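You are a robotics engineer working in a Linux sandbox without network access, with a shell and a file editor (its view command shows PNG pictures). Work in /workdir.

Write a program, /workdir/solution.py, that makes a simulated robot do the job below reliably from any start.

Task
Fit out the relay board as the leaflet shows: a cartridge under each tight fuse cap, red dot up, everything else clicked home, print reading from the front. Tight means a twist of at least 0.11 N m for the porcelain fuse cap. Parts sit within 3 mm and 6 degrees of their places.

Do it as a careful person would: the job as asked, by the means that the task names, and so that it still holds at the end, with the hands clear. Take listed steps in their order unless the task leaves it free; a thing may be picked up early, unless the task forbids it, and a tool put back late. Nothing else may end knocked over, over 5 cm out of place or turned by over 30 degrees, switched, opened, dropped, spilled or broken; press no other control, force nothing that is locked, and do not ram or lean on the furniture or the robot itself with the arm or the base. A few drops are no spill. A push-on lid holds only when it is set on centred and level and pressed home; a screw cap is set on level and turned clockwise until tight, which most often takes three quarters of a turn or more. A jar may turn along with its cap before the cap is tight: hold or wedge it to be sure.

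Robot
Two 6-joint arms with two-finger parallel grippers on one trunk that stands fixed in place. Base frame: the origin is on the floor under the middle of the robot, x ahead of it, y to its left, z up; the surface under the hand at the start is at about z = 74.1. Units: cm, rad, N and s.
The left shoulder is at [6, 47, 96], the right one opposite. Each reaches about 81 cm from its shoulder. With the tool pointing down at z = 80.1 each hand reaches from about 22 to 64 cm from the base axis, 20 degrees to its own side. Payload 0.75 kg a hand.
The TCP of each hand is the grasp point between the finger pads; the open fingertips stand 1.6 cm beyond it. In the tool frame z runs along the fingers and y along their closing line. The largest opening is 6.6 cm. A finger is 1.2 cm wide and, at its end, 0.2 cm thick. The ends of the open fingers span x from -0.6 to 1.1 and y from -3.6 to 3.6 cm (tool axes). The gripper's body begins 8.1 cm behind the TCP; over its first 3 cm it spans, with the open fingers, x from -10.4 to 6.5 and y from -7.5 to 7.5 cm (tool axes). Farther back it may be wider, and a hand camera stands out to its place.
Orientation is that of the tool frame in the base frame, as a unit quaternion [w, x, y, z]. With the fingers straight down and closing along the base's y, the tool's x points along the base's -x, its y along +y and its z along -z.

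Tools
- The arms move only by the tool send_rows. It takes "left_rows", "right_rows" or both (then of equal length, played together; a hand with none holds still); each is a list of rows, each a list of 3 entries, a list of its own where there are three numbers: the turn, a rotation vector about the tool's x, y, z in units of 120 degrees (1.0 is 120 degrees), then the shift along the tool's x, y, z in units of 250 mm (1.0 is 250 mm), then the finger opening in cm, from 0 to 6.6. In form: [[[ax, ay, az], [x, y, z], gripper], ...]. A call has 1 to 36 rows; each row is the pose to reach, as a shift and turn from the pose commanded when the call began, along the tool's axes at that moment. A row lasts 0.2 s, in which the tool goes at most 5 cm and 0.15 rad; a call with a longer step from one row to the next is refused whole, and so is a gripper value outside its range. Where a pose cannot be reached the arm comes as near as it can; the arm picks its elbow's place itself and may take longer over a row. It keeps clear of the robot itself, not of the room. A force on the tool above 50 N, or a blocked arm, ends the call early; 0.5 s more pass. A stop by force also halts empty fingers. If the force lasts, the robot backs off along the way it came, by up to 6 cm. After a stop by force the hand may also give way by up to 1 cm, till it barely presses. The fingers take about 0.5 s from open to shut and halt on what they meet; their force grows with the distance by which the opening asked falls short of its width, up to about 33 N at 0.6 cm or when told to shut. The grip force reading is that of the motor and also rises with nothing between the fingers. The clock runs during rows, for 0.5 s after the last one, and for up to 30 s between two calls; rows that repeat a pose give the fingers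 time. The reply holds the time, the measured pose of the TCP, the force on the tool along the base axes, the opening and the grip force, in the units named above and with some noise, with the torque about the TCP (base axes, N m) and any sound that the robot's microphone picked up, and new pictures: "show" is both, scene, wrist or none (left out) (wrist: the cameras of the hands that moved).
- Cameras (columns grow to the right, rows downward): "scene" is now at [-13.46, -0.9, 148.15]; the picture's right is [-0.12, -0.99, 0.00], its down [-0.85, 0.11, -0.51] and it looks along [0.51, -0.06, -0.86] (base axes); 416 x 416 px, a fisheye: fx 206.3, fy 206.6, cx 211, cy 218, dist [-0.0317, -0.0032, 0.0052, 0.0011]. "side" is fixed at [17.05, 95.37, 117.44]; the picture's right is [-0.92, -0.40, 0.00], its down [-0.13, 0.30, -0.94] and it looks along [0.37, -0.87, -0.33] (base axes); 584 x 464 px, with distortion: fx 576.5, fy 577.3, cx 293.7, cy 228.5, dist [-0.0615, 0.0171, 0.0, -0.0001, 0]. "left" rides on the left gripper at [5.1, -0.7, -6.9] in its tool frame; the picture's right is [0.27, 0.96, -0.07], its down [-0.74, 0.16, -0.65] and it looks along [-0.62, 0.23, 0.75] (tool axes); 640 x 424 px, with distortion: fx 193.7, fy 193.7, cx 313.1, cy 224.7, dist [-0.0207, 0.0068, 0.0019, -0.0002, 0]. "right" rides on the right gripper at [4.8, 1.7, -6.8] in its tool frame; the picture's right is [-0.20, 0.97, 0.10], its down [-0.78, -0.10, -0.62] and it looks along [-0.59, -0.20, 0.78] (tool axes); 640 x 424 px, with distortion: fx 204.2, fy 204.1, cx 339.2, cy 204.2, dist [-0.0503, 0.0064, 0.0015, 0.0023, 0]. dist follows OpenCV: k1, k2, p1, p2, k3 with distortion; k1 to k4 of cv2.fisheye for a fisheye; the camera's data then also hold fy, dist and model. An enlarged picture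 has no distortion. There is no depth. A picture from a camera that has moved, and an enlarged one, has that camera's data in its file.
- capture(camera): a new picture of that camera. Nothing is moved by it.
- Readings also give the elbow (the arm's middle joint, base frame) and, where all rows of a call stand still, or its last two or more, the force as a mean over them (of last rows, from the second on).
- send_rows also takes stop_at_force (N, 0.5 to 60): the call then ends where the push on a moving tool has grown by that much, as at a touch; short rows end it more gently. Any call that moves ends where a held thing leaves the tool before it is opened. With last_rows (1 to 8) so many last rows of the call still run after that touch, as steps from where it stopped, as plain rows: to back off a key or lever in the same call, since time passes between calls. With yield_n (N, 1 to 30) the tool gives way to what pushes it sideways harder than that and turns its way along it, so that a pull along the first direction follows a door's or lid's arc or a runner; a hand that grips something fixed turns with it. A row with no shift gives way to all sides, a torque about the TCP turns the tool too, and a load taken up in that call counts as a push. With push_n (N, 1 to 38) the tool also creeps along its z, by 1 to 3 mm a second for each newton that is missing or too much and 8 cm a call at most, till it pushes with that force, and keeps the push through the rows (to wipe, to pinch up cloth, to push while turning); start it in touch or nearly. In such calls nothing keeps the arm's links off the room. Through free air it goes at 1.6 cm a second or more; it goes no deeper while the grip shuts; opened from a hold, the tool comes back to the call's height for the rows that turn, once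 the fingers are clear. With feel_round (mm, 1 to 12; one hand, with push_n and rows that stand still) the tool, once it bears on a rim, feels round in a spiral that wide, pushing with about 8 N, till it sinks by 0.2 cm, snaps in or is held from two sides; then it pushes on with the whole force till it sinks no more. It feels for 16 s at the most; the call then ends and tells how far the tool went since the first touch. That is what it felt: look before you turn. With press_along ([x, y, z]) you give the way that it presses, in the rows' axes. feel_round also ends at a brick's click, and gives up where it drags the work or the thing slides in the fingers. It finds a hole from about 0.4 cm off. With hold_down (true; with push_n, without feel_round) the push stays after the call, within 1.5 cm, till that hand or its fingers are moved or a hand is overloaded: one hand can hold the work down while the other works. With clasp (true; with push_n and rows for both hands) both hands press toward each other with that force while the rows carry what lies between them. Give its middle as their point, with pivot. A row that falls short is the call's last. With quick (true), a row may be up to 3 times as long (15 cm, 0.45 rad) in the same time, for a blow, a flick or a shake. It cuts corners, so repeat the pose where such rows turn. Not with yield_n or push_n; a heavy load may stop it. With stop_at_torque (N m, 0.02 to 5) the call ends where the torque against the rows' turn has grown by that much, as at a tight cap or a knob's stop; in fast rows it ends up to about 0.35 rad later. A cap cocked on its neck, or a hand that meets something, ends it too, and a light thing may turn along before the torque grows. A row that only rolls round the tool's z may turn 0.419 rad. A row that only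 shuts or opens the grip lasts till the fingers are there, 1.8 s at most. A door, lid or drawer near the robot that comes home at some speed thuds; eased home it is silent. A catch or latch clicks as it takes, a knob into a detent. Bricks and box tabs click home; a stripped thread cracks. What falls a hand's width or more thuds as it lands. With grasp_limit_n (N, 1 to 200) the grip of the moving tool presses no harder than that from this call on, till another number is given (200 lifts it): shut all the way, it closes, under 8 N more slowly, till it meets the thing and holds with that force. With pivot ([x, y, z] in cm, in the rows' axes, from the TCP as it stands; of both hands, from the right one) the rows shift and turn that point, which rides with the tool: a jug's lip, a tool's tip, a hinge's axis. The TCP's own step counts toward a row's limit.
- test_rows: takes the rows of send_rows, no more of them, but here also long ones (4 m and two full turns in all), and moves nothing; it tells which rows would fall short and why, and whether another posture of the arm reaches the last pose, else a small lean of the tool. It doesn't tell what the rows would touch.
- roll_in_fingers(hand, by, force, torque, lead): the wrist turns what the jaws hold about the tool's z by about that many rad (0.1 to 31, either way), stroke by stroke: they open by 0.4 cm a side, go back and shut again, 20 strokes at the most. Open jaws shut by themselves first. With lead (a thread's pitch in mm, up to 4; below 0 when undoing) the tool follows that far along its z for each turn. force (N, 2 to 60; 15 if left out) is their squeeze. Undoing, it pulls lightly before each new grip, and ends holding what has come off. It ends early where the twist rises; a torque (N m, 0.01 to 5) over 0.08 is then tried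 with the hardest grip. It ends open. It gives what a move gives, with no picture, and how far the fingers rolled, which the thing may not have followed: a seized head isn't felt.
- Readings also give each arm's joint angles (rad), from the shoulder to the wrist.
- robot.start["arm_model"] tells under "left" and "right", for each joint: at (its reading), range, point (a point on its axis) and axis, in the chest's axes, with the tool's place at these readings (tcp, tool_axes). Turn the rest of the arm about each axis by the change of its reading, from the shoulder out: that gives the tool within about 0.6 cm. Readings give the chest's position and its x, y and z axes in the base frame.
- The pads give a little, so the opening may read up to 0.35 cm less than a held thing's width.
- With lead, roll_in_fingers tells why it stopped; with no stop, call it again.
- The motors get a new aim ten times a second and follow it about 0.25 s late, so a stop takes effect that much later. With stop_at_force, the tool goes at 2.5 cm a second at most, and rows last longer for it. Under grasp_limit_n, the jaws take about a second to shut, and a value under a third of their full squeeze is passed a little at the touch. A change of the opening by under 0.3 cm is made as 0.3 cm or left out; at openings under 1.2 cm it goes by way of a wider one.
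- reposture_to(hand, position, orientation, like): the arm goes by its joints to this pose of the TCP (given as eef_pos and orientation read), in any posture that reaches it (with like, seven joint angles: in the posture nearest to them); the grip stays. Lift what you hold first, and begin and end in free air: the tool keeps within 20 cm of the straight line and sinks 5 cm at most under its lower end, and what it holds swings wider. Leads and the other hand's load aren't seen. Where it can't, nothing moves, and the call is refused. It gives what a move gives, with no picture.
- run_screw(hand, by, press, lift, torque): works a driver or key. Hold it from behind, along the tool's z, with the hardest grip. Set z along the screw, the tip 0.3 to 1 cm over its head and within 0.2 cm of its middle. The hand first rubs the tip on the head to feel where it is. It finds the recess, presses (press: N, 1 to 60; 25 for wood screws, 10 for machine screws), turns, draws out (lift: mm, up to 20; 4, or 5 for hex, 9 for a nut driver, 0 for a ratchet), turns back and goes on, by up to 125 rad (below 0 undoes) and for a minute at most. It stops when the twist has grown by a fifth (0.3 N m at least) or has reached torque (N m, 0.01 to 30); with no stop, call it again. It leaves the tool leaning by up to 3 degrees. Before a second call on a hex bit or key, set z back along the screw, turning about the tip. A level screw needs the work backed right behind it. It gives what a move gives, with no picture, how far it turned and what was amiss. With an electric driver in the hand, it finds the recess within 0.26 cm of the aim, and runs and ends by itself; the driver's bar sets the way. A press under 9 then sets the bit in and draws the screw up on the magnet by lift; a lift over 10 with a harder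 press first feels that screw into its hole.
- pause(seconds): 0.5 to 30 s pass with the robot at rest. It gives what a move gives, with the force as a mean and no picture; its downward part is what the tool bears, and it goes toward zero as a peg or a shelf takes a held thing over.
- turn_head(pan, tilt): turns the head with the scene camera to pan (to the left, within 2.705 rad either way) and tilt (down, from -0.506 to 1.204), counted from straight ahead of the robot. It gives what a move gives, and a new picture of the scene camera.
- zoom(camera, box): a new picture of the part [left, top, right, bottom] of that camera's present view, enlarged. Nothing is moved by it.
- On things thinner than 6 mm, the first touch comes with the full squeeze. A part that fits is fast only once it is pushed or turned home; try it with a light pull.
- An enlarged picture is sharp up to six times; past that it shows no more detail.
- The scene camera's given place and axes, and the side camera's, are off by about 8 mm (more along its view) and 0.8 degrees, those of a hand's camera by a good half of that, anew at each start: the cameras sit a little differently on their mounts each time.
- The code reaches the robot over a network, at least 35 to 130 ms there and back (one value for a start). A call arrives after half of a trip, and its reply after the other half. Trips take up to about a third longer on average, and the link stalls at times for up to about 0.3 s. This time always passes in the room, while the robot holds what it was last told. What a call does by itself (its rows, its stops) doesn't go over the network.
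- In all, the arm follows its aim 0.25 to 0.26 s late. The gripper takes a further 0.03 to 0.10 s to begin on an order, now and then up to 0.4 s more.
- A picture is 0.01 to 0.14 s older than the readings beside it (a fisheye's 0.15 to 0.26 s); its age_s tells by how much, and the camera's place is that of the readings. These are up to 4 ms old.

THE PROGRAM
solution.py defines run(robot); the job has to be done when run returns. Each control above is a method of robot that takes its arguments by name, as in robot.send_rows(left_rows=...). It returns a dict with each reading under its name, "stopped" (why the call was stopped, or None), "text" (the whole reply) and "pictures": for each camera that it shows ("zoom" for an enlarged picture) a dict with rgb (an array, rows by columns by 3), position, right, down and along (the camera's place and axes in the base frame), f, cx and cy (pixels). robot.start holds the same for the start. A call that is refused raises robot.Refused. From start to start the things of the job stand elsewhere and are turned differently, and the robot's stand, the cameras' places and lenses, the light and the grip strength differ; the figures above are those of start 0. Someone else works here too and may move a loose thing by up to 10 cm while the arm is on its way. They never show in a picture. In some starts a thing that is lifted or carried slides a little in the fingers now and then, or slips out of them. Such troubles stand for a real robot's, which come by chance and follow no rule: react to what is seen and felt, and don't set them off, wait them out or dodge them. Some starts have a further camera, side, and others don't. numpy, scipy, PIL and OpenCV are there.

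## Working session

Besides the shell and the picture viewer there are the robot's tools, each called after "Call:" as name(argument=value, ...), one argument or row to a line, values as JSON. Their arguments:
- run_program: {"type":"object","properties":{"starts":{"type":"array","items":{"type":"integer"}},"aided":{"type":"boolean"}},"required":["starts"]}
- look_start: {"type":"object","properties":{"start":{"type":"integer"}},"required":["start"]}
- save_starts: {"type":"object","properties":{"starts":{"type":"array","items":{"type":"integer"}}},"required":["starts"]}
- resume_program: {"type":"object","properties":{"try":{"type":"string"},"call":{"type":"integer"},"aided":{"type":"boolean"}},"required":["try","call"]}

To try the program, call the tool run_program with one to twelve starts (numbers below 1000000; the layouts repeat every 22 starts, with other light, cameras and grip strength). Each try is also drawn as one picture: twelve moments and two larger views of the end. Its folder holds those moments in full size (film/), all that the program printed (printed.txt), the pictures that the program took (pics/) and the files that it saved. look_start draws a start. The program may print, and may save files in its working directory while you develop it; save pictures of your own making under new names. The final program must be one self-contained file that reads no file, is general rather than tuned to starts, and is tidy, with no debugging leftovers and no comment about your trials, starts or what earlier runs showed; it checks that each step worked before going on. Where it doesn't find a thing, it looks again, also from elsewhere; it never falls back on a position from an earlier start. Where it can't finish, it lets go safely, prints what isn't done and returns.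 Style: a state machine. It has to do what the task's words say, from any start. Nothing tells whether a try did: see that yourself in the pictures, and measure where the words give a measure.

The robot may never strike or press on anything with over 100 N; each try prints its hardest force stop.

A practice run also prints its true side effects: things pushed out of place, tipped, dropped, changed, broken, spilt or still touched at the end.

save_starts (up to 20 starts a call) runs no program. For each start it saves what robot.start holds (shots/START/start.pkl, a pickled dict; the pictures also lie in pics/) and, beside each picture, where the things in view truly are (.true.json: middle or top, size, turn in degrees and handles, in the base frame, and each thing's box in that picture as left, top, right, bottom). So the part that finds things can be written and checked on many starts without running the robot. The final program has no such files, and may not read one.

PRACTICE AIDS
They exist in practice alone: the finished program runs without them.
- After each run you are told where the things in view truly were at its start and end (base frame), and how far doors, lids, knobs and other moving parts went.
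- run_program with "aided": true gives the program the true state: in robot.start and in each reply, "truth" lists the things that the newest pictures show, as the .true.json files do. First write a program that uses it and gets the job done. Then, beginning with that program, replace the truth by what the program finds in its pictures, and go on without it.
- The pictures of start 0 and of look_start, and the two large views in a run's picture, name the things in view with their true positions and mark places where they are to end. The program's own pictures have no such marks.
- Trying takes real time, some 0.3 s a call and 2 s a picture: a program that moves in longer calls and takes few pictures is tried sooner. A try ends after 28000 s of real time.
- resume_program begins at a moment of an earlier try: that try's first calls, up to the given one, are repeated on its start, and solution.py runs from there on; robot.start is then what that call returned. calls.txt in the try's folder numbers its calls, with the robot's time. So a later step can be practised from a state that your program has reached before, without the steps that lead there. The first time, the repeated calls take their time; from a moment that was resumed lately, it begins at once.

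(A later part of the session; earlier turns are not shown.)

View /workdir/start0/pics/000_scene.png

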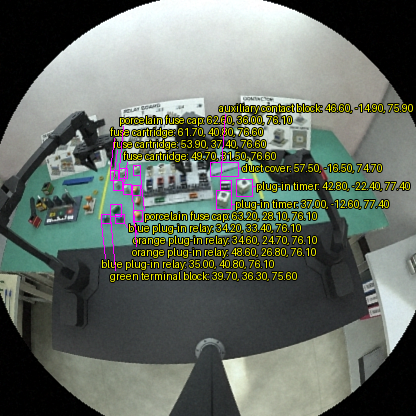

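View /workdir/start0/pics/000_side.png

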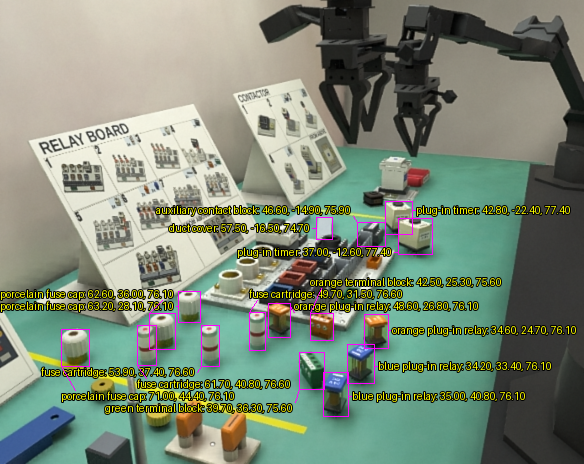

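```bash
cd /workdir && cat > tmp/v1.py <<'E'
import sys;sys.path.insert(0,'dev')
from lib import *
S=module('f');from S import *
for s in range(22):
    st=pickle.load(open(f'shots/{s}/start.pkl','rb'));R=types.SimpleNamespace(start=st);o=[]
    for n in('left','right'):
        a=Arm(R,n);L=a.lens;h,w=L['rgb'].shape[:2]
        def px(p): x,y,z=apply(inv(a.eye),p);return np.round([(x/z*L['f']+L['cx'])/w,(y/z*L['f']+L['cy'])/h],2)
        o.append(f"f{L['f']:.0f} {w}x{h} {a.eye[:3,3].round(1)} {px((0,0,0))}{px((0,0,8))}{px((4,0,4))}")
    print(s,*o)
E
python tmp/v1.py
```

```text
0 f194 640x424 [ 5.1 -0.9 -6.9] [0.45 0.5 ][0.46 0.35][0.48 0.22] f204 640x424 [ 4.6  1.8 -6.8] [0.52 0.46][0.54 0.3 ][0.51 0.17]
1 f168 640x424 [ 4.6 -2.  -6.7] [0.51 0.54][0.51 0.41][0.55 0.32] f198 640x424 [ 5.   0.9 -6.6] [0.52 0.54][0.51 0.38][0.48 0.26]
2 f184 640x424 [ 5.3 -2.2 -6.8] [0.55 0.53][0.55 0.38][0.59 0.28] f205 640x424 [ 4.8  1.4 -6.5] [0.49 0.56][0.48 0.4 ][0.44 0.28]
3 f206 640x424 [ 5.2 -1.7 -6.7] [0.51 0.57][0.5  0.41][0.53 0.29] f254 640x424 [ 5.5  0.9 -6.9] [0.54 0.49][0.54 0.29][0.51 0.13]
4 f181 640x424 [ 5.  -0.9 -6.5] [0.48 0.52][0.49 0.38][0.52 0.27] f194 640x424 [ 5.   1.1 -7. ] [0.51 0.48][0.5  0.33][0.46 0.22]
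5 f192 640x424 [ 5.5 -1.1 -6.8] [0.47 0.53][0.48 0.38][0.51 0.27] f197 640x424 [ 5.2  1.8 -6.8] [0.48 0.54][0.49 0.39][0.46 0.28]
6 f179 640x424 [ 5.1 -0.9 -6.4] [0.49 0.47][0.5  0.32][0.54 0.21] f172 640x424 [ 4.6  1.  -6.6] [0.49 0.48][0.49 0.35][0.46 0.23]
7 f213 640x424 [ 4.6 -1.8 -6.6] [0.53 0.55][0.52 0.38][0.57 0.26] f196 640x424 [ 4.9  0.8 -6.8] [0.51 0.48][0.51 0.33][0.49 0.21]
8 f185 640x424 [ 5.8 -1.2 -6.9] [0.5  0.54][0.5 0.4][0.53 0.3 ] f184 640x424 [ 5.1  1.2 -6.7] [0.47 0.46][0.47 0.32][0.44 0.19]
9 f237 640x424 [ 5.5 -1.8 -6.9] [0.55 0.47][0.54 0.28][0.58 0.14] f249 640x424 [ 4.7  1.8 -6.9] [0.52 0.44][0.53 0.25][0.48 0.09]
10 f291 640x424 [ 5.2 -1.1 -6.7] [0.5  0.52][0.49 0.29][0.53 0.1 ] f236 640x424 [ 4.9  1.9 -6.9] [0.48 0.46][0.48 0.28][0.43 0.14]
11 f178 640x424 [ 4.9 -1.9 -6.8] [0.5 0.5][0.49 0.37][0.53 0.26] f172 640x424 [ 4.4  1.7 -6.7] [0.47 0.52][0.48 0.39][0.44 0.28]
12 f234 640x424 [ 4.6 -1.  -6.6] [0.46 0.42][0.47 0.24][0.52 0.07] f194 640x424 [ 4.8  1.6 -6.5] [0.5 0.5][0.49 0.35][0.45 0.23]
13 f257 640x424 [ 4.9 -1.4 -6.9] [0.54 0.5 ][0.55 0.3 ][0.59 0.14] f270 640x424 [ 5.4  1.5 -6.8] [0.46 0.56][0.46 0.35][0.42 0.2 ]
14 f219 640x424 [ 5.3 -1.9 -7. ] [0.5  0.55][0.49 0.39][0.53 0.27] f181 640x424 [ 4.7  0.8 -6.4] [0.51 0.48][0.5  0.34][0.47 0.21]
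15 f210 640x424 [ 5.  -1.3 -6.8] [0.48 0.5 ][0.48 0.34][0.51 0.21] f283 640x424 [ 4.8  1.1 -6.8] [0.49 0.46][0.48 0.24][0.43 0.06]
16 f217 640x424 [ 5.3 -1.9 -6.7] [0.51 0.47][0.5  0.29][0.54 0.16] f207 640x424 [ 4.8  2.  -6.8] [0.46 0.5 ][0.48 0.34][0.43 0.21]
17 f196 640x424 [ 5.1 -1.8 -6.4] [0.5  0.54][0.5  0.38][0.55 0.27] f207 640x424 [ 5.3  1.4 -6.6] [0.5  0.47][0.5 0.3][0.47 0.17]
18 f177 640x424 [ 5.2 -1.9 -6.5] [0.51 0.56][0.5  0.42][0.53 0.32] f176 640x424 [ 5.   0.9 -6.6] [0.54 0.53][0.54 0.4 ][0.51 0.29]
19 f194 640x424 [ 4.5 -1.8 -6.6] [0.54 0.53][0.54 0.38][0.59 0.26] f165 640x424 [ 4.9  1.9 -6.9] [0.5  0.52][0.51 0.39][0.47 0.29]
20 f184 640x424 [ 4.9 -1.8 -7. ] [0.52 0.52][0.5  0.38][0.53 0.26] f203 640x424 [ 5.2  1.8 -6.9] [0.49 0.52][0.49 0.36][0.44 0.25]
21 f210 640x424 [ 5.3 -1.4 -6.7] [0.5  0.52][0.49 0.36][0.52 0.23] f216 640x424 [ 5.   1.4 -7. ] [0.48 0.51][0.49 0.35][0.46 0.22]
```

```bash
cd /workdir && cat > src/g_plan.py <<'E'


# --------------------------------------------------------------------------- planning

def hand_pose(point, yaw, tilt=0):
    """The tool at a point, its fingers leaning by `tilt` degrees towards the bearing `yaw`."""
    return pose(point, (0, 0, yaw * DEG)) @ turn(y=np.pi - tilt * DEG)


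def lattice(low, high, step):
    """Points all over the faces of a box."""
    ticks = [np.linspace(a, b, int((b - a) / step) + 2) for a, b in zip(low, high)]
    points = np.stack(np.meshgrid(*ticks), -1).reshape(-1, 3)
    return points[(np.isclose(points, low) | np.isclose(points, high)).any(1)]


GRIPPER_BODY = np.concatenate([lattice((-3.5, -7.5, -14), (3.5, 7.5, -8.1), 2.6),
                               lattice((-10.4, -3, -14), (-5.5, 3, -8.1), 2.1),
                               lattice((-3.5, -3.5, -23), (3.5, 3.5, -18), 6)])
CAMERA_BODY = lattice((-1.1,) * 3, (1.1,) * 3, 2)
HOVER = 5.5
FINGER_ROOM = 0.4
STAGING_SPOTS = list(itertools.product((27, 32), range(-18, 19, 6)))


@functools.lru_cache(maxsize=None)
def finger_points(opening):
    points = []
    for z in np.r_[np.arange(1.6, -3.7, -0.75), -4.9, -5.9, -7.0]:
        back, front, _, outer = (np.interp(z, np.array(FINGER)[:, 0], column) for column in np.array(FINGER).T[1:])
        points += [(x, side * (opening / 2 + outer), z) for x in np.linspace(back, front, 4) for side in (-1, 1)]
    return np.array(points)


def body_points(arm):
    return np.r_[GRIPPER_BODY, CAMERA_BODY + arm.eye[:3, 3]]


@dataclasses.dataclass(eq=False)
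class Grasp:
    arm: Arm
    pose: np.ndarray  # of the tool, in the part's axes
    width: float
    cost: float


@dataclasses.dataclass(eq=False)
class Move:
    """Taking a part from one pose to another. `spin` is the turn of its symmetry at which it is taken."""
    part: Part
    grasp: Grasp
    spin: np.ndarray
    goal: np.ndarray
    cost: float
    to_seat: bool = False


def grasps_of(kind, arms, scale, steepest):
    grasps = []
    for arm, yaw, tilt in itertools.product(arms, kind.yaws(90), range(-steepest, steepest + 1, 5)):
        across = round(abs(np.cos(yaw)))
        width = 2 * kind.shape.high[across]
        for rank, (along, height) in enumerate(kind.holds):
            point = np.array([along * np.cos(yaw), along * np.sin(yaw), height]) * scale
            cost = (tilt / 35) ** 2 + 0.4 * rank + max(width - 4.5, 0)
            grasps.append(Grasp(arm, hand_pose(point, yaw / DEG, tilt) @ shift(*-PAD), width, cost))
    return [grasp for grasp in grasps if grasp.width < OPEN - 2 * FINGER_ROOM]


def strain(arm, tool, opening, obstacles):
    """How awkward a pose of the hand is, by reach and by room; infinite where it cannot be taken."""
    joints, stretch = arm.backward(tool), norm(arm.wrist(tool))
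    if joints is None or stretch > STRETCH - 0.5 or abs(tool[2, 1]) > 0.45:
        return np.inf
    margin = np.abs(joints - JOINT_RANGE).min()
    fingers = obstacles.clearance(apply(tool, finger_points(round(opening, 1))), 1.0)
    body = obstacles.clearance(apply(tool, body_points(arm)), 1.8) if fingers > 0.1 else 0
    if body < 0.3 or margin < 0.03:
        return np.inf
    return (np.maximum([(stretch - 55.5) / 2, (0.2 - margin) / 0.12, (0.9 - fingers) / 0.4, (1.8 - body) / 0.7], 0) ** 2).sum()


def rate(grasp, kind, place, obstacles):
    """The strain of a grasp on a part at some pose, and the turn of the part's symmetry that it is least at."""
    spins = [turn(z=2 * np.pi * i / kind.sides) for i in range(kind.sides)]
    strains = [strain(grasp.arm, place @ spin @ grasp.pose, grasp.width + 2 * FINGER_ROOM, obstacles) for spin in spins]
    return min(strains), spins[np.argmin(strains)]


def stroke_range(grasp, place, obstacles):
    """The cost of screwing a cap with this grasp, and the turns about its axis that a stroke goes from and to."""
    yaws = np.arange(0, 360, 5) * DEG
    strains = [strain(grasp.arm, place @ turn(z=yaw) @ grasp.pose, grasp.width + 2 * FINGER_ROOM, obstacles)
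               for yaw in yaws] * 2
    return min((max(strains[first:first + steps + 1]) + 60 / steps, yaws[first] + yaws[steps], yaws[first])
               for first in range(len(yaws)) for steps in range(4, 25))


def plan_move(bench, arms, part, seat):
    """The best next move of a part: to its seat, or to a spot from which it can be taken anew."""
    kind, obstacles = part.kind, bench.obstacles(part)
    grasps = grasps_of(kind, arms, bench.scale, 60)

    def best(options, place):
        """The cheapest of some rated grasps, with the strain at one more pose added."""
        rated = [(cost, grasp, spin, *rate(grasp, kind, place, obstacles)) for cost, grasp, spin in options]
        cost, grasp, spin, more, end = min(rated, key=lambda option: option[0] + option[3])
        return Move(part, grasp, spin, place @ end, cost + more)

    def ranked(ratings):
        options = [(grasp.cost + cost, grasp, spin) for grasp, (cost, spin) in zip(grasps, ratings)]
        return sorted(options, key=lambda option: option[0])

    home = bench.on_board(seat, kind.home)
    picks = [rate(grasp, kind, part.place, obstacles) for grasp in grasps]
    if kind.fastening == "thread":
        ends = [(cost, turn(z=first)) for cost, first, _ in (stroke_range(grasp, home, obstacles) for grasp in grasps)]
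    else:
        ends = [rate(grasp, kind, home, obstacles) for grasp in grasps]
    moves = [Move(part, grasp, pick[1], home @ end[1], grasp.cost + pick[0] / 2 + end[0], True)
             for grasp, pick, end in zip(grasps, picks, ends)]
    firsts, seconds = ranked(picks)[:16], ranked(ends)[:6]
    detour = 3.0
    if min(move.cost for move in moves) > detour + seconds[0][0] + firsts[0][0] / 2:
        for (x, y), yaw in itertools.product(STAGING_SPOTS, kind.yaws(30)):
            spot = pose((x, y, bench.table), (0, 0, yaw))
            if obstacles.clearance(apply(shift(z=1.5) @ spot, lattice(kind.shape.low, kind.shape.high, 1.5))) > 1.2:
                move = best(firsts, spot)
                move.cost = detour + move.cost / 2 + best(seconds, spot).cost
                moves.append(move)
    return min(moves, key=lambda move: move.cost)


def route(arm, goal, obstacles, load=np.zeros((0, 3))):
    """Joints that take the hand, and the points of its load, up, across and down to a pose."""
    points = np.r_[body_points(arm), finger_points(round(max(arm.width, arm.opening), 1)), load]
    routes = []
    for level in obstacles.table + np.arange(10, 30, 3):
        start, end = (arm.within_reach(shift(z=max(level - tool[2, 3], 0)) @ tool) for tool in (arm.tool, goal))
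        up, down = arm.line(arm.tool, start), arm.line(end, goal)
        across = np.linspace(up[-1], down[0], int(4 * rows_between(start, end)) + 2)
        room = min(obstacles.clearance(apply(arm.forward(joints), points)) for joints in across)
        routes.append((room, [*up, *across, *down]))
        if room > 2.0:
            break
    return max(routes, key=lambda option: option[0])[1]
E
python - <<'E'
import re
s=open('/workdir/src/f_bench.py').read()
a=s.index('@dataclasses.dataclass(eq=False)\nclass Kind');b=s.index('@dataclasses.dataclass(eq=False)\nclass Part')
s=s[:a]+'''@dataclasses.dataclass(eq=False)
class Kind:
    """A kind of part. Heights are those of its foot over the board's plate."""
    name: str
    make: object
    seats: list
    entry: float  # where it meets its socket
    home: float  # where it ends
    holds: list  # where the pads may take it, the best first: how far off its middle and how high
    sides: int = 1  # in how many turns about its axis it is the same
    fastening: str = "click"
    shape: Shape = None

    def yaws(self, step):
        return np.arange(0, 360 / self.sides, step) * DEG


def kit():
    """The kinds of parts in the leaflet's order."""
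    return [
        Kind("fuse cartridge", cartridge_shape, FUSE_SEATS[::-1], 3.6, 1.0, [(0, 4.1)], 24, "none"),
        Kind("fuse cap", cap_shape, FUSE_SEATS[::-1], 6.0, 2.1, [(0, 2.8)], 24, "thread"),
        Kind("contact block", contact_block_shape, [CONTACTOR_SEAT], 6.9, 6.2, [(0, 1.5), (0, 2.1), (0, 2.8)]),
        Kind("timer", timer_shape, TIMER_SEATS, 2.1, 0.9, [(0, 4.9), (0, 4.0)]),
        Kind("blue relay", lambda: relay_shape(BLUE), RELAY_SEATS[::3], 2.5, 1.0, [(0, 3.1)]),
        Kind("orange relay", lambda: relay_shape(ORANGE), RELAY_SEATS[1:3], 2.5, 1.0, [(0, 3.1)]),
        Kind("duct cover", cover_shape, COVER_SEATS, 3.4, 2.0, [(0, 1.15), (-1.5, 1.15), (1.5, 1.15)], 2),
        Kind("green terminal block", lambda: terminal_shape(4, GREEN), TERMINAL_SEATS[:1], 1.4, 0.3, [(0, 2.3)]),
        Kind("orange terminal block", lambda: terminal_shape(3, ORANGE), TERMINAL_SEATS[1:], 1.4, 0.3, [(0, 2.3)]),
    ]


'''+s[b:]
open('/workdir/src/f_bench.py','w').write(s)
s=open('/workdir/src/c_models.py').read()
s=s.replace("DUCT_Y, DUCT_LENGTH = -6.6, 15.0\n","DUCT_Y, DUCT_LENGTH = -6.6, 15.0\nCOVER_SEATS = [(side * DUCT_LENGTH / 2, DUCT_Y) for side in (-1, 1)]\n")
open('/workdir/src/c_models.py','w').write(s)
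E
grep -n is_round src/*.py
cat > tmp/p1.py <<'E'
import sys;sys.path.insert(0,'dev')
from lib import *
S=module('g');from S import *
names=dict(zip(['ca','cap','aux','T','B','O','duct','gT','oT'],range(9)))
for s in map(int,sys.argv[1:]):
    st=pickle.load(open(f'shots/{s}/start.pkl','rb'));R=types.SimpleNamespace(start=st);arms=[Arm(R,n) for n in('left','right')]
    vs=[v for g in groups(f'005_start{s}',S) for v in g if 'zoom' in v.name][1:]
    tr=truth0(s);zt=tr[0]['foot_top_z'][0];b=Bench();b.board[2,3]=zt+1.2;b.find_board(vs[2])
    for t in tr:
        if t['name'] in AB: b.parts.append(Part(b.kinds[names[AB[t['name']]]],pose((*t['centre'][:2],b.table),(0,0,t['yaw']*DEG))))
    print(s,to_vector(b.board),b.scale)
    for k in b.kinds:
        for seat in k.seats:
            for _ in range(3):
                t=time.time();ms=[plan_move(b,arms,p,seat) for p in b.parts if p.kind is k and not p.seat]
                if not ms: break
                m=min(ms,key=lambda m:m.cost);a=m.grasp.arm;T=m.goal@m.grasp.pose;ob=b.obstacles(m.part)
                print(' %-12s %s c%.1f seat%d tilt%.0f yaw%.0f d%.1f/%.1f f%.1f b%.1f h%.1f %.1fs'%(k.name[:12],a.name[0],m.cost,m.to_seat,np.arcsin(-T[2,0])/DEG,np.arctan2(-T[1,0],-T[0,0])/DEG,norm(a.wrist(m.part.place@m.spin@m.grasp.pose)),norm(a.wrist(T)),ob.clearance(apply(T,finger_points(m.grasp.width+.8))),ob.clearance(apply(T,body_points(a))),apply(m.grasp.pose,PAD)[2],time.time()-t),np.diff(stroke_range(m.grasp,m.goal,ob)[1:])/DEG if k.fastening=='thread' and m.to_seat else '')
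                m.part.place=m.goal
                if m.to_seat: m.part.seat=seat;break
E
python tmp/p1.py 0 3
```

```text
src/b_shapes.py:39:    def solid(self, low, high, is_round=False):
src/b_shapes.py:42:        self.solids.append(np.r_[low + half, half, half[0] * is_round])
0 [51.79  7.02 75.3   0.    0.   -1.56] 1.0048025874147304
 fuse cartrid l c2.0 seat1 tilt-35 yaw166 d49.6/55.4 f0.5 b3.0 h4.1 0.6s 
 fuse cartrid l c1.5 seat1 tilt-25 yaw121 d54.8/55.3 f0.5 b3.0 h4.1 0.4s 
 fuse cartrid l c1.1 seat1 tilt-15 yaw-179 d54.2/55.3 f0.5 b3.0 h4.1 0.2s 
 fuse cap     l c7.9 seat1 tilt35 yaw-4 d50.9/56.8 f0.4 b3.0 h2.8 0.9s [-65.]
 fuse cap     l c5.8 seat1 tilt30 yaw16 d49.5/56.6 f0.4 b3.0 h2.8 0.7s [-95.]
 fuse cap     l c5.3 seat1 tilt30 yaw16 d55.0/53.0 f0.4 b3.0 h2.8 0.4s [-105.]
 contact bloc r c12.0 seat0 tilt0 yaw-30 d52.0/46.1 f1.2 b3.0 h2.1 0.6s 
 contact bloc l c7.7 seat1 tilt55 yaw1 d45.6/58.8 f1.9 b3.0 h2.8 0.1s 
 timer        r c4.2 seat1 tilt60 yaw1 d46.5/55.1 f0.5 b2.1 h4.9 0.7s 
 timer        r c0.5 seat1 tilt-25 yaw-179 d45.2/55.3 f2.8 b3.0 h4.9 0.1s 
 blue relay   l c0.2 seat1 tilt0 yaw1 d31.4/52.9 f0.7 b3.0 h3.1 0.1s 
 blue relay   l c1.3 seat1 tilt-30 yaw-179 d34.0/55.6 f0.6 b3.0 h3.1 0.1s 
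 orange relay l c0.2 seat1 tilt0 yaw-179 d36.4/55.5 f0.7 b3.0 h3.1 0.1s 
 orange relay l c0.6 seat1 tilt-15 yaw91 d46.8/55.6 f0.6 b3.0 h3.1 0.1s 
 duct cover   l cinf seat1 tilt-60 yaw-89 d99.5/64.4 f0.2 b-0.5 h1.2 0.1s 
 green termin l c1.2 seat1 tilt0 yaw-179 d35.5/47.4 f0.5 b3.0 h2.3 0.1s 
 orange termi l c1.6 seat1 tilt-15 yaw-179 d40.6/55.8 f0.4 b3.0 h2.3 0.1s 
3 [54.28  8.79 74.7   0.    0.   -1.48] 0.9579342174704103
 fuse cartrid l c2.3 seat1 tilt-35 yaw125 d49.3/55.7 f0.4 b3.0 h3.9 0.6s 
 fuse cartrid l c1.9 seat1 tilt-25 yaw125 d47.3/55.4 f0.4 b3.0 h3.9 0.4s 
 fuse cartrid l c1.5 seat1 tilt-15 yaw-175 d54.4/55.6 f0.4 b3.0 h3.9 0.2s 
 fuse cap     l c8.6 seat1 tilt40 yaw5 d49.5/57.1 f0.4 b3.0 h2.7 0.9s [-80.]
 fuse cap     l c6.3 seat1 tilt30 yaw15 d39.2/56.5 f0.4 b3.0 h2.7 0.7s [-90.]
 fuse cap     l c5.5 seat1 tilt30 yaw20 d55.9/53.6 f0.4 b3.0 h2.7 0.4s [-105.]
 contact bloc l cinf seat1 tilt-60 yaw-85 d97.3/84.1 f1.0 b3.0 h1.4 0.1s 
 timer        l cinf seat1 tilt-60 yaw-85 d86.4/89.5 f3.0 b0.8 h4.7 0.1s 
 timer        r c1.3 seat1 tilt-35 yaw-175 d32.1/56.5 f2.7 b3.0 h4.7 0.1s 
 blue relay   l c0.4 seat1 tilt0 yaw-85 d41.1/53.6 f0.7 b3.0 h3.0 0.1s 
 blue relay   l c1.7 seat1 tilt-30 yaw95 d48.2/56.3 f0.6 b1.6 h3.0 0.0s 
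 orange relay l c0.5 seat1 tilt-5 yaw95 d45.0/55.2 f0.6 b3.0 h3.0 0.1s 
 orange relay l c1.2 seat1 tilt-25 yaw95 d22.5/54.1 f0.6 b3.0 h3.0 0.1s 
 duct cover   l cinf seat1 tilt-60 yaw-85 d106.5/66.1 f0.1 b-0.7 h1.1 0.1s 
 green termin l c1.5 seat1 tilt-5 yaw5 d26.5/50.4 f0.4 b3.0 h2.2 0.1s 
 orange termi l c1.2 seat1 tilt-15 yaw95 d36.9/55.6 f0.5 b3.0 h2.2 0.1s 
```

```bash
cd /workdir && cat >> tmp/p1.py <<'E'
k=b.kinds[6];p=[p for p in b.parts if p.kind is k][0];ob=b.obstacles(p)
for g in grasps_of(k,arms,b.scale,0):
    for seat in k.seats:
        T=b.on_board(seat,k.home)@g.pose;print(g.arm.name,g.width,rate(g,k,b.on_board(seat,k.home),ob)[0],ob.clearance(apply(T,finger_points(g.width+.8))),ob.clearance(apply(T,body_points(g.arm))))
print([t for t in tr if 'duct' in t['name']])
for s in (0,3,5):
    o=pickle.load(open(f'runs/010_start{s}/out.pkl','rb'));print(to_vector(o['board']),o['scale'])
E
python tmp/p1.py 0 | tail -17
```

```text
 orange termi l c1.6 seat1 tilt-15 yaw-179 d40.6/55.8 f0.4 b3.0 h2.3 0.1s 
left 3.099815982174443 0.7156692187194201 0.5616664905495622 3.0
left 3.099815982174443 inf 0.5616664905495622 3.0
left 3.099815982174443 0.7156692187194168 0.5616664905495595 3.0
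left 3.099815982174443 inf 0.5616664905495595 3.0
left 3.099815982174443 0.7156692187194196 0.561666490549561 3.0
left 3.099815982174443 inf -0.2765283822460245 3.0
right 3.099815982174443 inf 0.5616664905495622 3.0
right 3.099815982174443 inf 0.5616664905495622 3.0
right 3.099815982174443 inf 0.5616664905495595 3.0
right 3.099815982174443 inf 0.5616664905495595 3.0
right 3.099815982174443 inf 0.561666490549561 3.0
right 3.099815982174443 inf -0.2765283822460245 3.0
[{'name': 'duct cover', 'centre': [57.5, -16.5, 74.7], 'size': [14.3, 3.1, 1.2], 'yaw': -71.0, 'tilt': 0, 'foot_top_z': [74.1, 75.3], 'box': [-16, 138, 83, 162]}]
[52.16  6.22 75.4  -0.   -0.   -1.58] 1.0065350511416884
[52.35  8.37 74.92  0.    0.   -1.48] 0.9527250377421305
[50.78  5.81 74.31  0.    0.   -1.56] 1.0291863733032784
```

```bash
cd /workdir && python - <<'E'
s=open('tmp/p1.py').read()
s=s[:s.index('k=b.kinds[6]')]
open('tmp/p1.py','w').write(s)
s=s.replace('for k in b.kinds:','for k in []:')+'''
k=b.kinds[6];p=[p for p in b.parts if p.kind is k][0];ob=b.obstacles(p)
for g in grasps_of(k,arms[1:],b.scale,0):
    T=p.place@g.pose;print(rate(g,k,p.place,ob)[0],ob.clearance(apply(T,finger_points(g.width+.8))),ob.clearance(apply(T,body_points(g.arm))),norm(g.arm.wrist(T)))
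print([round(norm(g.arm.wrist(p.place@g.pose)),1) for g in grasps_of(k,arms[1:],b.scale,60)[::3]])
'''
open('tmp/p2.py','w').write(s)
E
python tmp/p2.py 0
```

```text
0 [51.79  7.02 75.3   0.    0.   -1.56] 1.0048025874147304
inf 0.2555229755269437 3.0 59.80412327070554
inf 0.2555229755269437 3.0 60.12021137435884
inf 0.2555229755269437 3.0 59.524531344114244
[np.float64(59.9), np.float64(59.5), np.float64(59.3), np.float64(59.0), np.float64(58.9), np.float64(58.8), np.float64(58.7), np.float64(58.7), np.float64(58.8), np.float64(59.0), np.float64(59.2), np.float64(59.5), np.float64(59.8), np.float64(60.2), np.float64(60.6), np.float64(61.1), np.float64(61.6), np.float64(62.2), np.float64(62.7), np.float64(63.3), np.float64(64.0), np.float64(64.6), np.float64(65.3), np.float64(65.9), np.float64(66.6)]
```

```bash
cd /workdir && cat > tmp/v2.py <<'E'
import sys;sys.path.insert(0,'dev')
from lib import *
from numpy.linalg import norm
for s in range(22):
    o=[];far=[]
    for t in truth0(s):
        c=np.array(t['centre'][:2]);sh=min((np.array([6,47.]),np.array([6,-47.])),key=lambda p:norm(p-c))
        if 'duct' in t['name']:
            y=np.radians(t['yaw']);o.append(f"{c} yaw{t['yaw']} r{norm(c-sh):.0f} perp{abs((c-sh)@[-np.sin(y),np.cos(y)]):.1f}")
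        elif norm(c-sh)>60 and t['name'] in AB: far.append(f"{AB[t['name']]}{norm(c-sh):.0f}")
    print(s,o,*far)
E
python tmp/v2.py
```

```text
0 ['[ 57.5 -16.5] yaw-71.0 r60 perp58.6'] cap60 cap65
1 ['[ 54.6 -22.3] yaw-64.0 r55 perp54.5']
2 ['[ 57.  -21.5] yaw-80.0 r57 perp54.7'] cap62
3 ['[ 63.4 -21.8] yaw-78.0 r63 perp61.4'] cap66
4 ['[ 58.3 -23.9] yaw-81.0 r57 perp55.3']
5 ['[ 58.1 -21. ] yaw-109.0 r58 perp40.8'] cap61
6 ['[ 57.8 -17.5] yaw-71.0 r60 perp58.6'] cap66 cap66
7 ['[ 58.4 -27.4] yaw-67.0 r56 perp55.9'] cap62
8 ['[ 56.9 -32.7] yaw-91.0 r53 perp50.6'] cap64 cap63
9 ['[ 61.7 -17.2] yaw-60.0 r63 perp63.1'] cap62
10 ['[ 58.3 -27.8] yaw-86.0 r56 perp53.5'] cap65 cap61 cap62
11 ['[ 45.8 -21.6] yaw-70.0 r47 perp46.1'] cap62 cap65
12 ['[ 57.5 -17.8] yaw-53.0 r59 perp58.7'] cap62
13 ['[ 58.5 -22.1] yaw-62.0 r58 perp58.0']
14 ['[ 56.7 -19. ] yaw-103.0 r58 perp43.1'] cap62 cap66
15 ['[ 59.3 -18.7] yaw-96.0 r60 perp50.0'] cap61
16 ['[ 49.8 -23.9] yaw-61.0 r50 perp49.5'] cap64
17 ['[ 59.2 -24.7] yaw-69.0 r58 perp57.7']
18 ['[ 58.3 -25.8] yaw-103.0 r56 perp46.2'] cap62 cap68
19 ['[ 58.7 -15.9] yaw-70.0 r61 perp60.2']
20 ['[ 56.5 -31.1] yaw-100.0 r53 perp47.0'] cap61 cap66 cap69
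21 ['[ 58.1 -16. ] yaw-76.0 r61 perp58.1']
```

```bash
cd /workdir && cat > tmp/v3.py <<'E'
import sys;sys.path.insert(0,'dev')
from lib import *
S=module('g');from S import *
ims=[]
for s in range(22):
    st=pickle.load(open(f'shots/{s}/start.pkl','rb'));c=st['pictures']['right'];zt=truth0(s)[0]['foot_top_z'][0]
    Y,X=np.meshgrid(np.arange(0,-45,-.25),np.arange(80,35,-.25));P=np.stack([X,Y,0*X+zt+.6],-1)
    Q=apply(inv(camera_pose(c)),P.reshape(-1,3));K=np.array([[c['f'],0,c['cx']],[0,c['fy'],c['cy']],[0,0,1]])
    px=cv2.projectPoints(Q,np.zeros(3),np.zeros(3),K,np.array(c['dist'],float))[0].reshape(*X.shape,2)
    im=sample(np.array(c['rgb']),px);r=np.hypot(X-6,Y+47);im[(abs(r-59)<.13)|(abs(r-64)<.1)]=(255,0,0);cv2.putText(im,str(s),(2,12),0,.5,(255,255,0));ims.append(im)
mont(ims,6)
E
python tmp/v3.py
```

```text
(no output)
```

View /workdir/tmp/m.png

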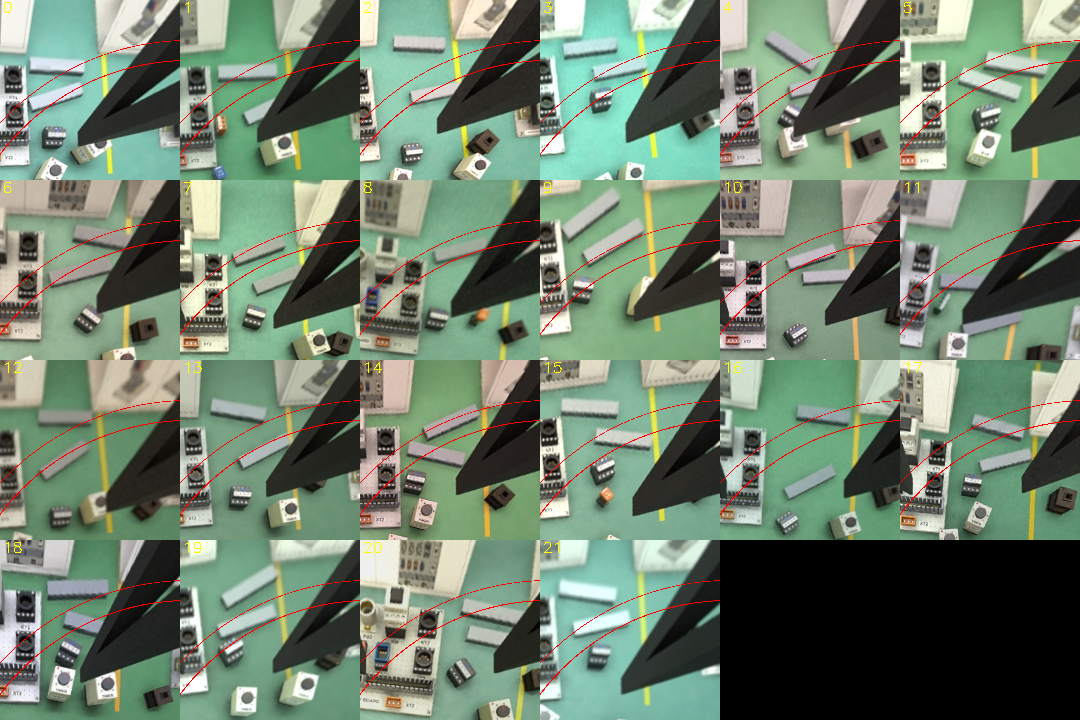

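```bash
cd /workdir
python - <<'E'
s=open('/workdir/src/g_plan.py').read()
a=s.index('@dataclasses.dataclass(eq=False)\nclass Move');b=s.index('def grasps_of')
s=s[:a]+'''@dataclasses.dataclass(eq=False)
class Move:
    """Taking a part to a goal. `spin` is the turn of its symmetry at which it is taken."""
    part: Part
    grasp: Grasp
    spin: np.ndarray
    goal: np.ndarray
    cost: float
    purpose: str = "stage"


'''+s[b:]
s=s.replace("grasp.cost + pick[0] / 2 + end[0], True)","grasp.cost + pick[0] / 2 + end[0], \"fit\")")
s=s.replace('''    detour = 3.0
''','''    if kind.is_slender and firsts[0][0] > 4.5 and (drag := plan_drag(arms, part, obstacles)):
        return drag
    detour = 3.0
''')
s=s.replace('''def plan_move(''','''def plan_drag(arms, part, obstacles):
    """Hooking the fingertips behind a far, flat part and drawing it within reach; None if that is no help."""
    arm = min(arms, key=lambda arm: norm(arm.shoulder - part.middle))
    inward, shape = (arm.shoulder - part.middle) * [1, 1, 0], part.kind.shape
    if norm(inward) < 55.5:
        return None
    outline = apply(shift(z=1.5) @ part.place, lattice(shape.low - (0, 0, 0.7), shape.high, 1.0))
    ways = [apply(turn(z=veer), unit(inward)) * (norm(inward) - 54) / np.cos(1.2 * veer)
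            for veer in np.array([0, -12, 12, -24, 24]) * DEG]
    way = max(ways, key=lambda way: min(obstacles.clearance(outline + share * way, 0.7) for share in (0.25, 0.5, 0.75, 1)))
    moves = []
    for side, tilt in itertools.product((-1, 1), range(10, 51, 4)):
        behind = shape.high[1] + 0.35 + (shape.high[2] - 0.3) * np.tan((tilt + 11) * DEG)
        hook = Grasp(arm, hand_pose((0, side * behind, 0.3), 90 * side, tilt) @ shift(-FINGER[-1][2], 0, -FINGER[-1][0]),
                     4.0, (tilt / 20) ** 2)
        cost = sum(strain(arm, shift(*share * way) @ part.place @ hook.pose, hook.width, obstacles) for share in (0, 1))
        moves.append(Move(part, hook, np.eye(4), shift(*way) @ part.place, 10 + hook.cost + cost, "drag"))
    return min((move for move in moves if np.isfinite(move.cost)), key=lambda move: move.cost, default=None)


def plan_move(''')
open('/workdir/src/g_plan.py','w').write(s)
s=open('/workdir/src/f_bench.py').read()
s=s.replace('''    def yaws(self, step):''','''    @property
    def is_slender(self):
        return self.shape.radius > 6

    def yaws(self, step):''')
s=s.replace("[(0, 1.15), (-1.5, 1.15), (1.5, 1.15)]","[(0, 1.3), (-1.5, 1.3), (1.5, 1.3)]")
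s=s.replace("        slender = kind.shape.radius > 6\n","        slender = kind.is_slender\n")
a=s.index('def recognise');b=s.index('class Obstacles')
s=s[:a]+'''def recognise(view, kind, place, reach, others):
    """Looks for a standing part near a pose, at any turn: the score (up to 2) and pose of the best match."""
    shape = kind.shape
    density = min(view.focal / norm((place - view.camera)[:3, 3]), 45 / shape.radius)
    yaws = kind.yaws(7.5 if kind.is_slender else 15)
    matches = []
    for sector in np.array_split(yaws - yaws[len(yaws) // 2], 4 if kind.sides == 1 else 1):
        _, guess = locate(view, shape, place, reach, sector, others, 0.6 * density)[0]
        fit, share = fit_edges([view.towards(apply(guess, shape.middle), density, shape.radius + 1.5)], shape, guess,
                               guess, spread((0.5, 0.5, 0.01), (0.1, 0.1, 0.1 if kind.sides > 4 else 10)), others, (4, 2))
        matches.append((share + locate(view, shape, fit, 0.3, [0], others, density)[0][0], fit))
    return max(matches, key=lambda match: match[0])


'''+s[b:]
open('/workdir/src/f_bench.py','w').write(s)
s=open('/workdir/src/c_models.py').read()
s=s.replace("shape.box(38, 4, -2, 28, WHITE, (0, 2))","shape.box(46, 4, -2, 28, WHITE, (0, 2))")
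open('/workdir/src/c_models.py','w').write(s)
E
(python tmp/s2.py 0 1 2 3 > tmp/o1 & python tmp/s2.py 5 8 9 10 > tmp/o2; wait; cat tmp/o1 tmp/o2)
```

```text
0 43s  1.81*ca 1.78*ca 1.75*ca 0.85T | 1.73*cap 1.68*cap 1.54*cap 0.73O | 1.54*aux 0.99T(-165) | 1.73*T 1.61*T 0.72? | 1.63*B 1.59*B 0.94? | 1.72*O 1.65*O 1.22ca(-166) | 1.91*? 1.79*duct 1.69? | 1.70*gT 0.96? | 1.77*oT 1.04?
1 45s  1.70*ca 1.65*ca 1.42*ca 0.71? | 1.73*cap 1.73*cap 1.71*cap 0.67? | 1.36*aux 0.88T(-178) | 1.78*T 1.77*T 0.85? | 1.57*B 1.56*B 0.92? | 1.77*O 1.67*O 0.96? | 1.88*? 1.60*duct 1.58duct | 1.61*gT 0.93? | 1.75*oT 0.89?
2 40s  1.77*ca 1.66*ca 1.58*ca 0.88T | 1.77*cap 1.74*cap 1.70*cap 0.80T | 1.45*aux 1.05T(-168) | 1.81*T 1.74*T 1.06T(-89) | 1.70*B 1.59*B 0.90? | 1.77*O 1.67*O 1.10oT(-89) | 1.90*? 1.57*duct 1.33duct | 1.63*gT 0.95oT | 1.74*oT 0.97?
3 42s  1.60*ca 1.57*ca 0.76T 0.74T | 1.75*cap 1.74*cap 1.71*cap 0.68T | 1.56*aux 0.96T(169) | 1.78*T 1.77*T 1.07T(89) | 1.67*B 1.53*B 0.88? | 1.67*O 1.66*O 1.09? | 1.86*? 1.74*duct 1.53? | 1.60*gT 0.96? | 1.75*oT 0.97?
5 43s  1.83*ca 1.74*ca 1.56*ca 0.83cap | 1.77*cap 1.73*cap 1.70*cap 0.77? | 0.91? 0.90T(-179) | 1.73*T 1.72*T 0.91? | 1.61*B 1.53*B 0.92? | 1.61*O 1.54*O 1.11? | 1.93*duct 1.91*? 1.66? | 1.66*gT 0.98? | 1.60*oT 0.84aux(-179)
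8 43s  1.63*? 1.47*? 1.29*ca 0.89? | 1.68*? 1.65*? 1.57*? 0.75? | 1.51*? 0.99? | 1.83*? 1.76*? 0.67? | 1.62*? 1.40*? 0.88? | 1.78*? 1.55*gT(-106) 1.23? | 1.91*? 1.89? 1.80*? | 1.77*? 1.03? | 1.73*? 0.90?
9 42s  1.64*ca 1.44*ca 0.77T 0.76T | 1.72*cap 1.62*cap 1.58*cap 0.78? | 1.58*aux 0.95T(173) | 1.75*T 1.73*T 0.85? | 1.63*B 1.54*B 0.79? | 1.72*O 1.68*O 1.08? | 1.94*duct 1.91duct 1.83*? | 1.70*gT 0.92? | 1.77*oT 0.80?
10 43s  1.64*B 1.57*ca 1.53*ca 0.72? | 1.69*? 1.67*? 1.67*? 0.73? | 1.66*aux 0.93T(-85) | 1.77*T 1.67*T 0.84? | 1.62*B 1.57*B 0.83? | 1.82*O 1.61*O 1.01? | 1.92*? 1.68*? 1.62? | 1.74*gT 0.98? | 1.66*oT 0.86?
```

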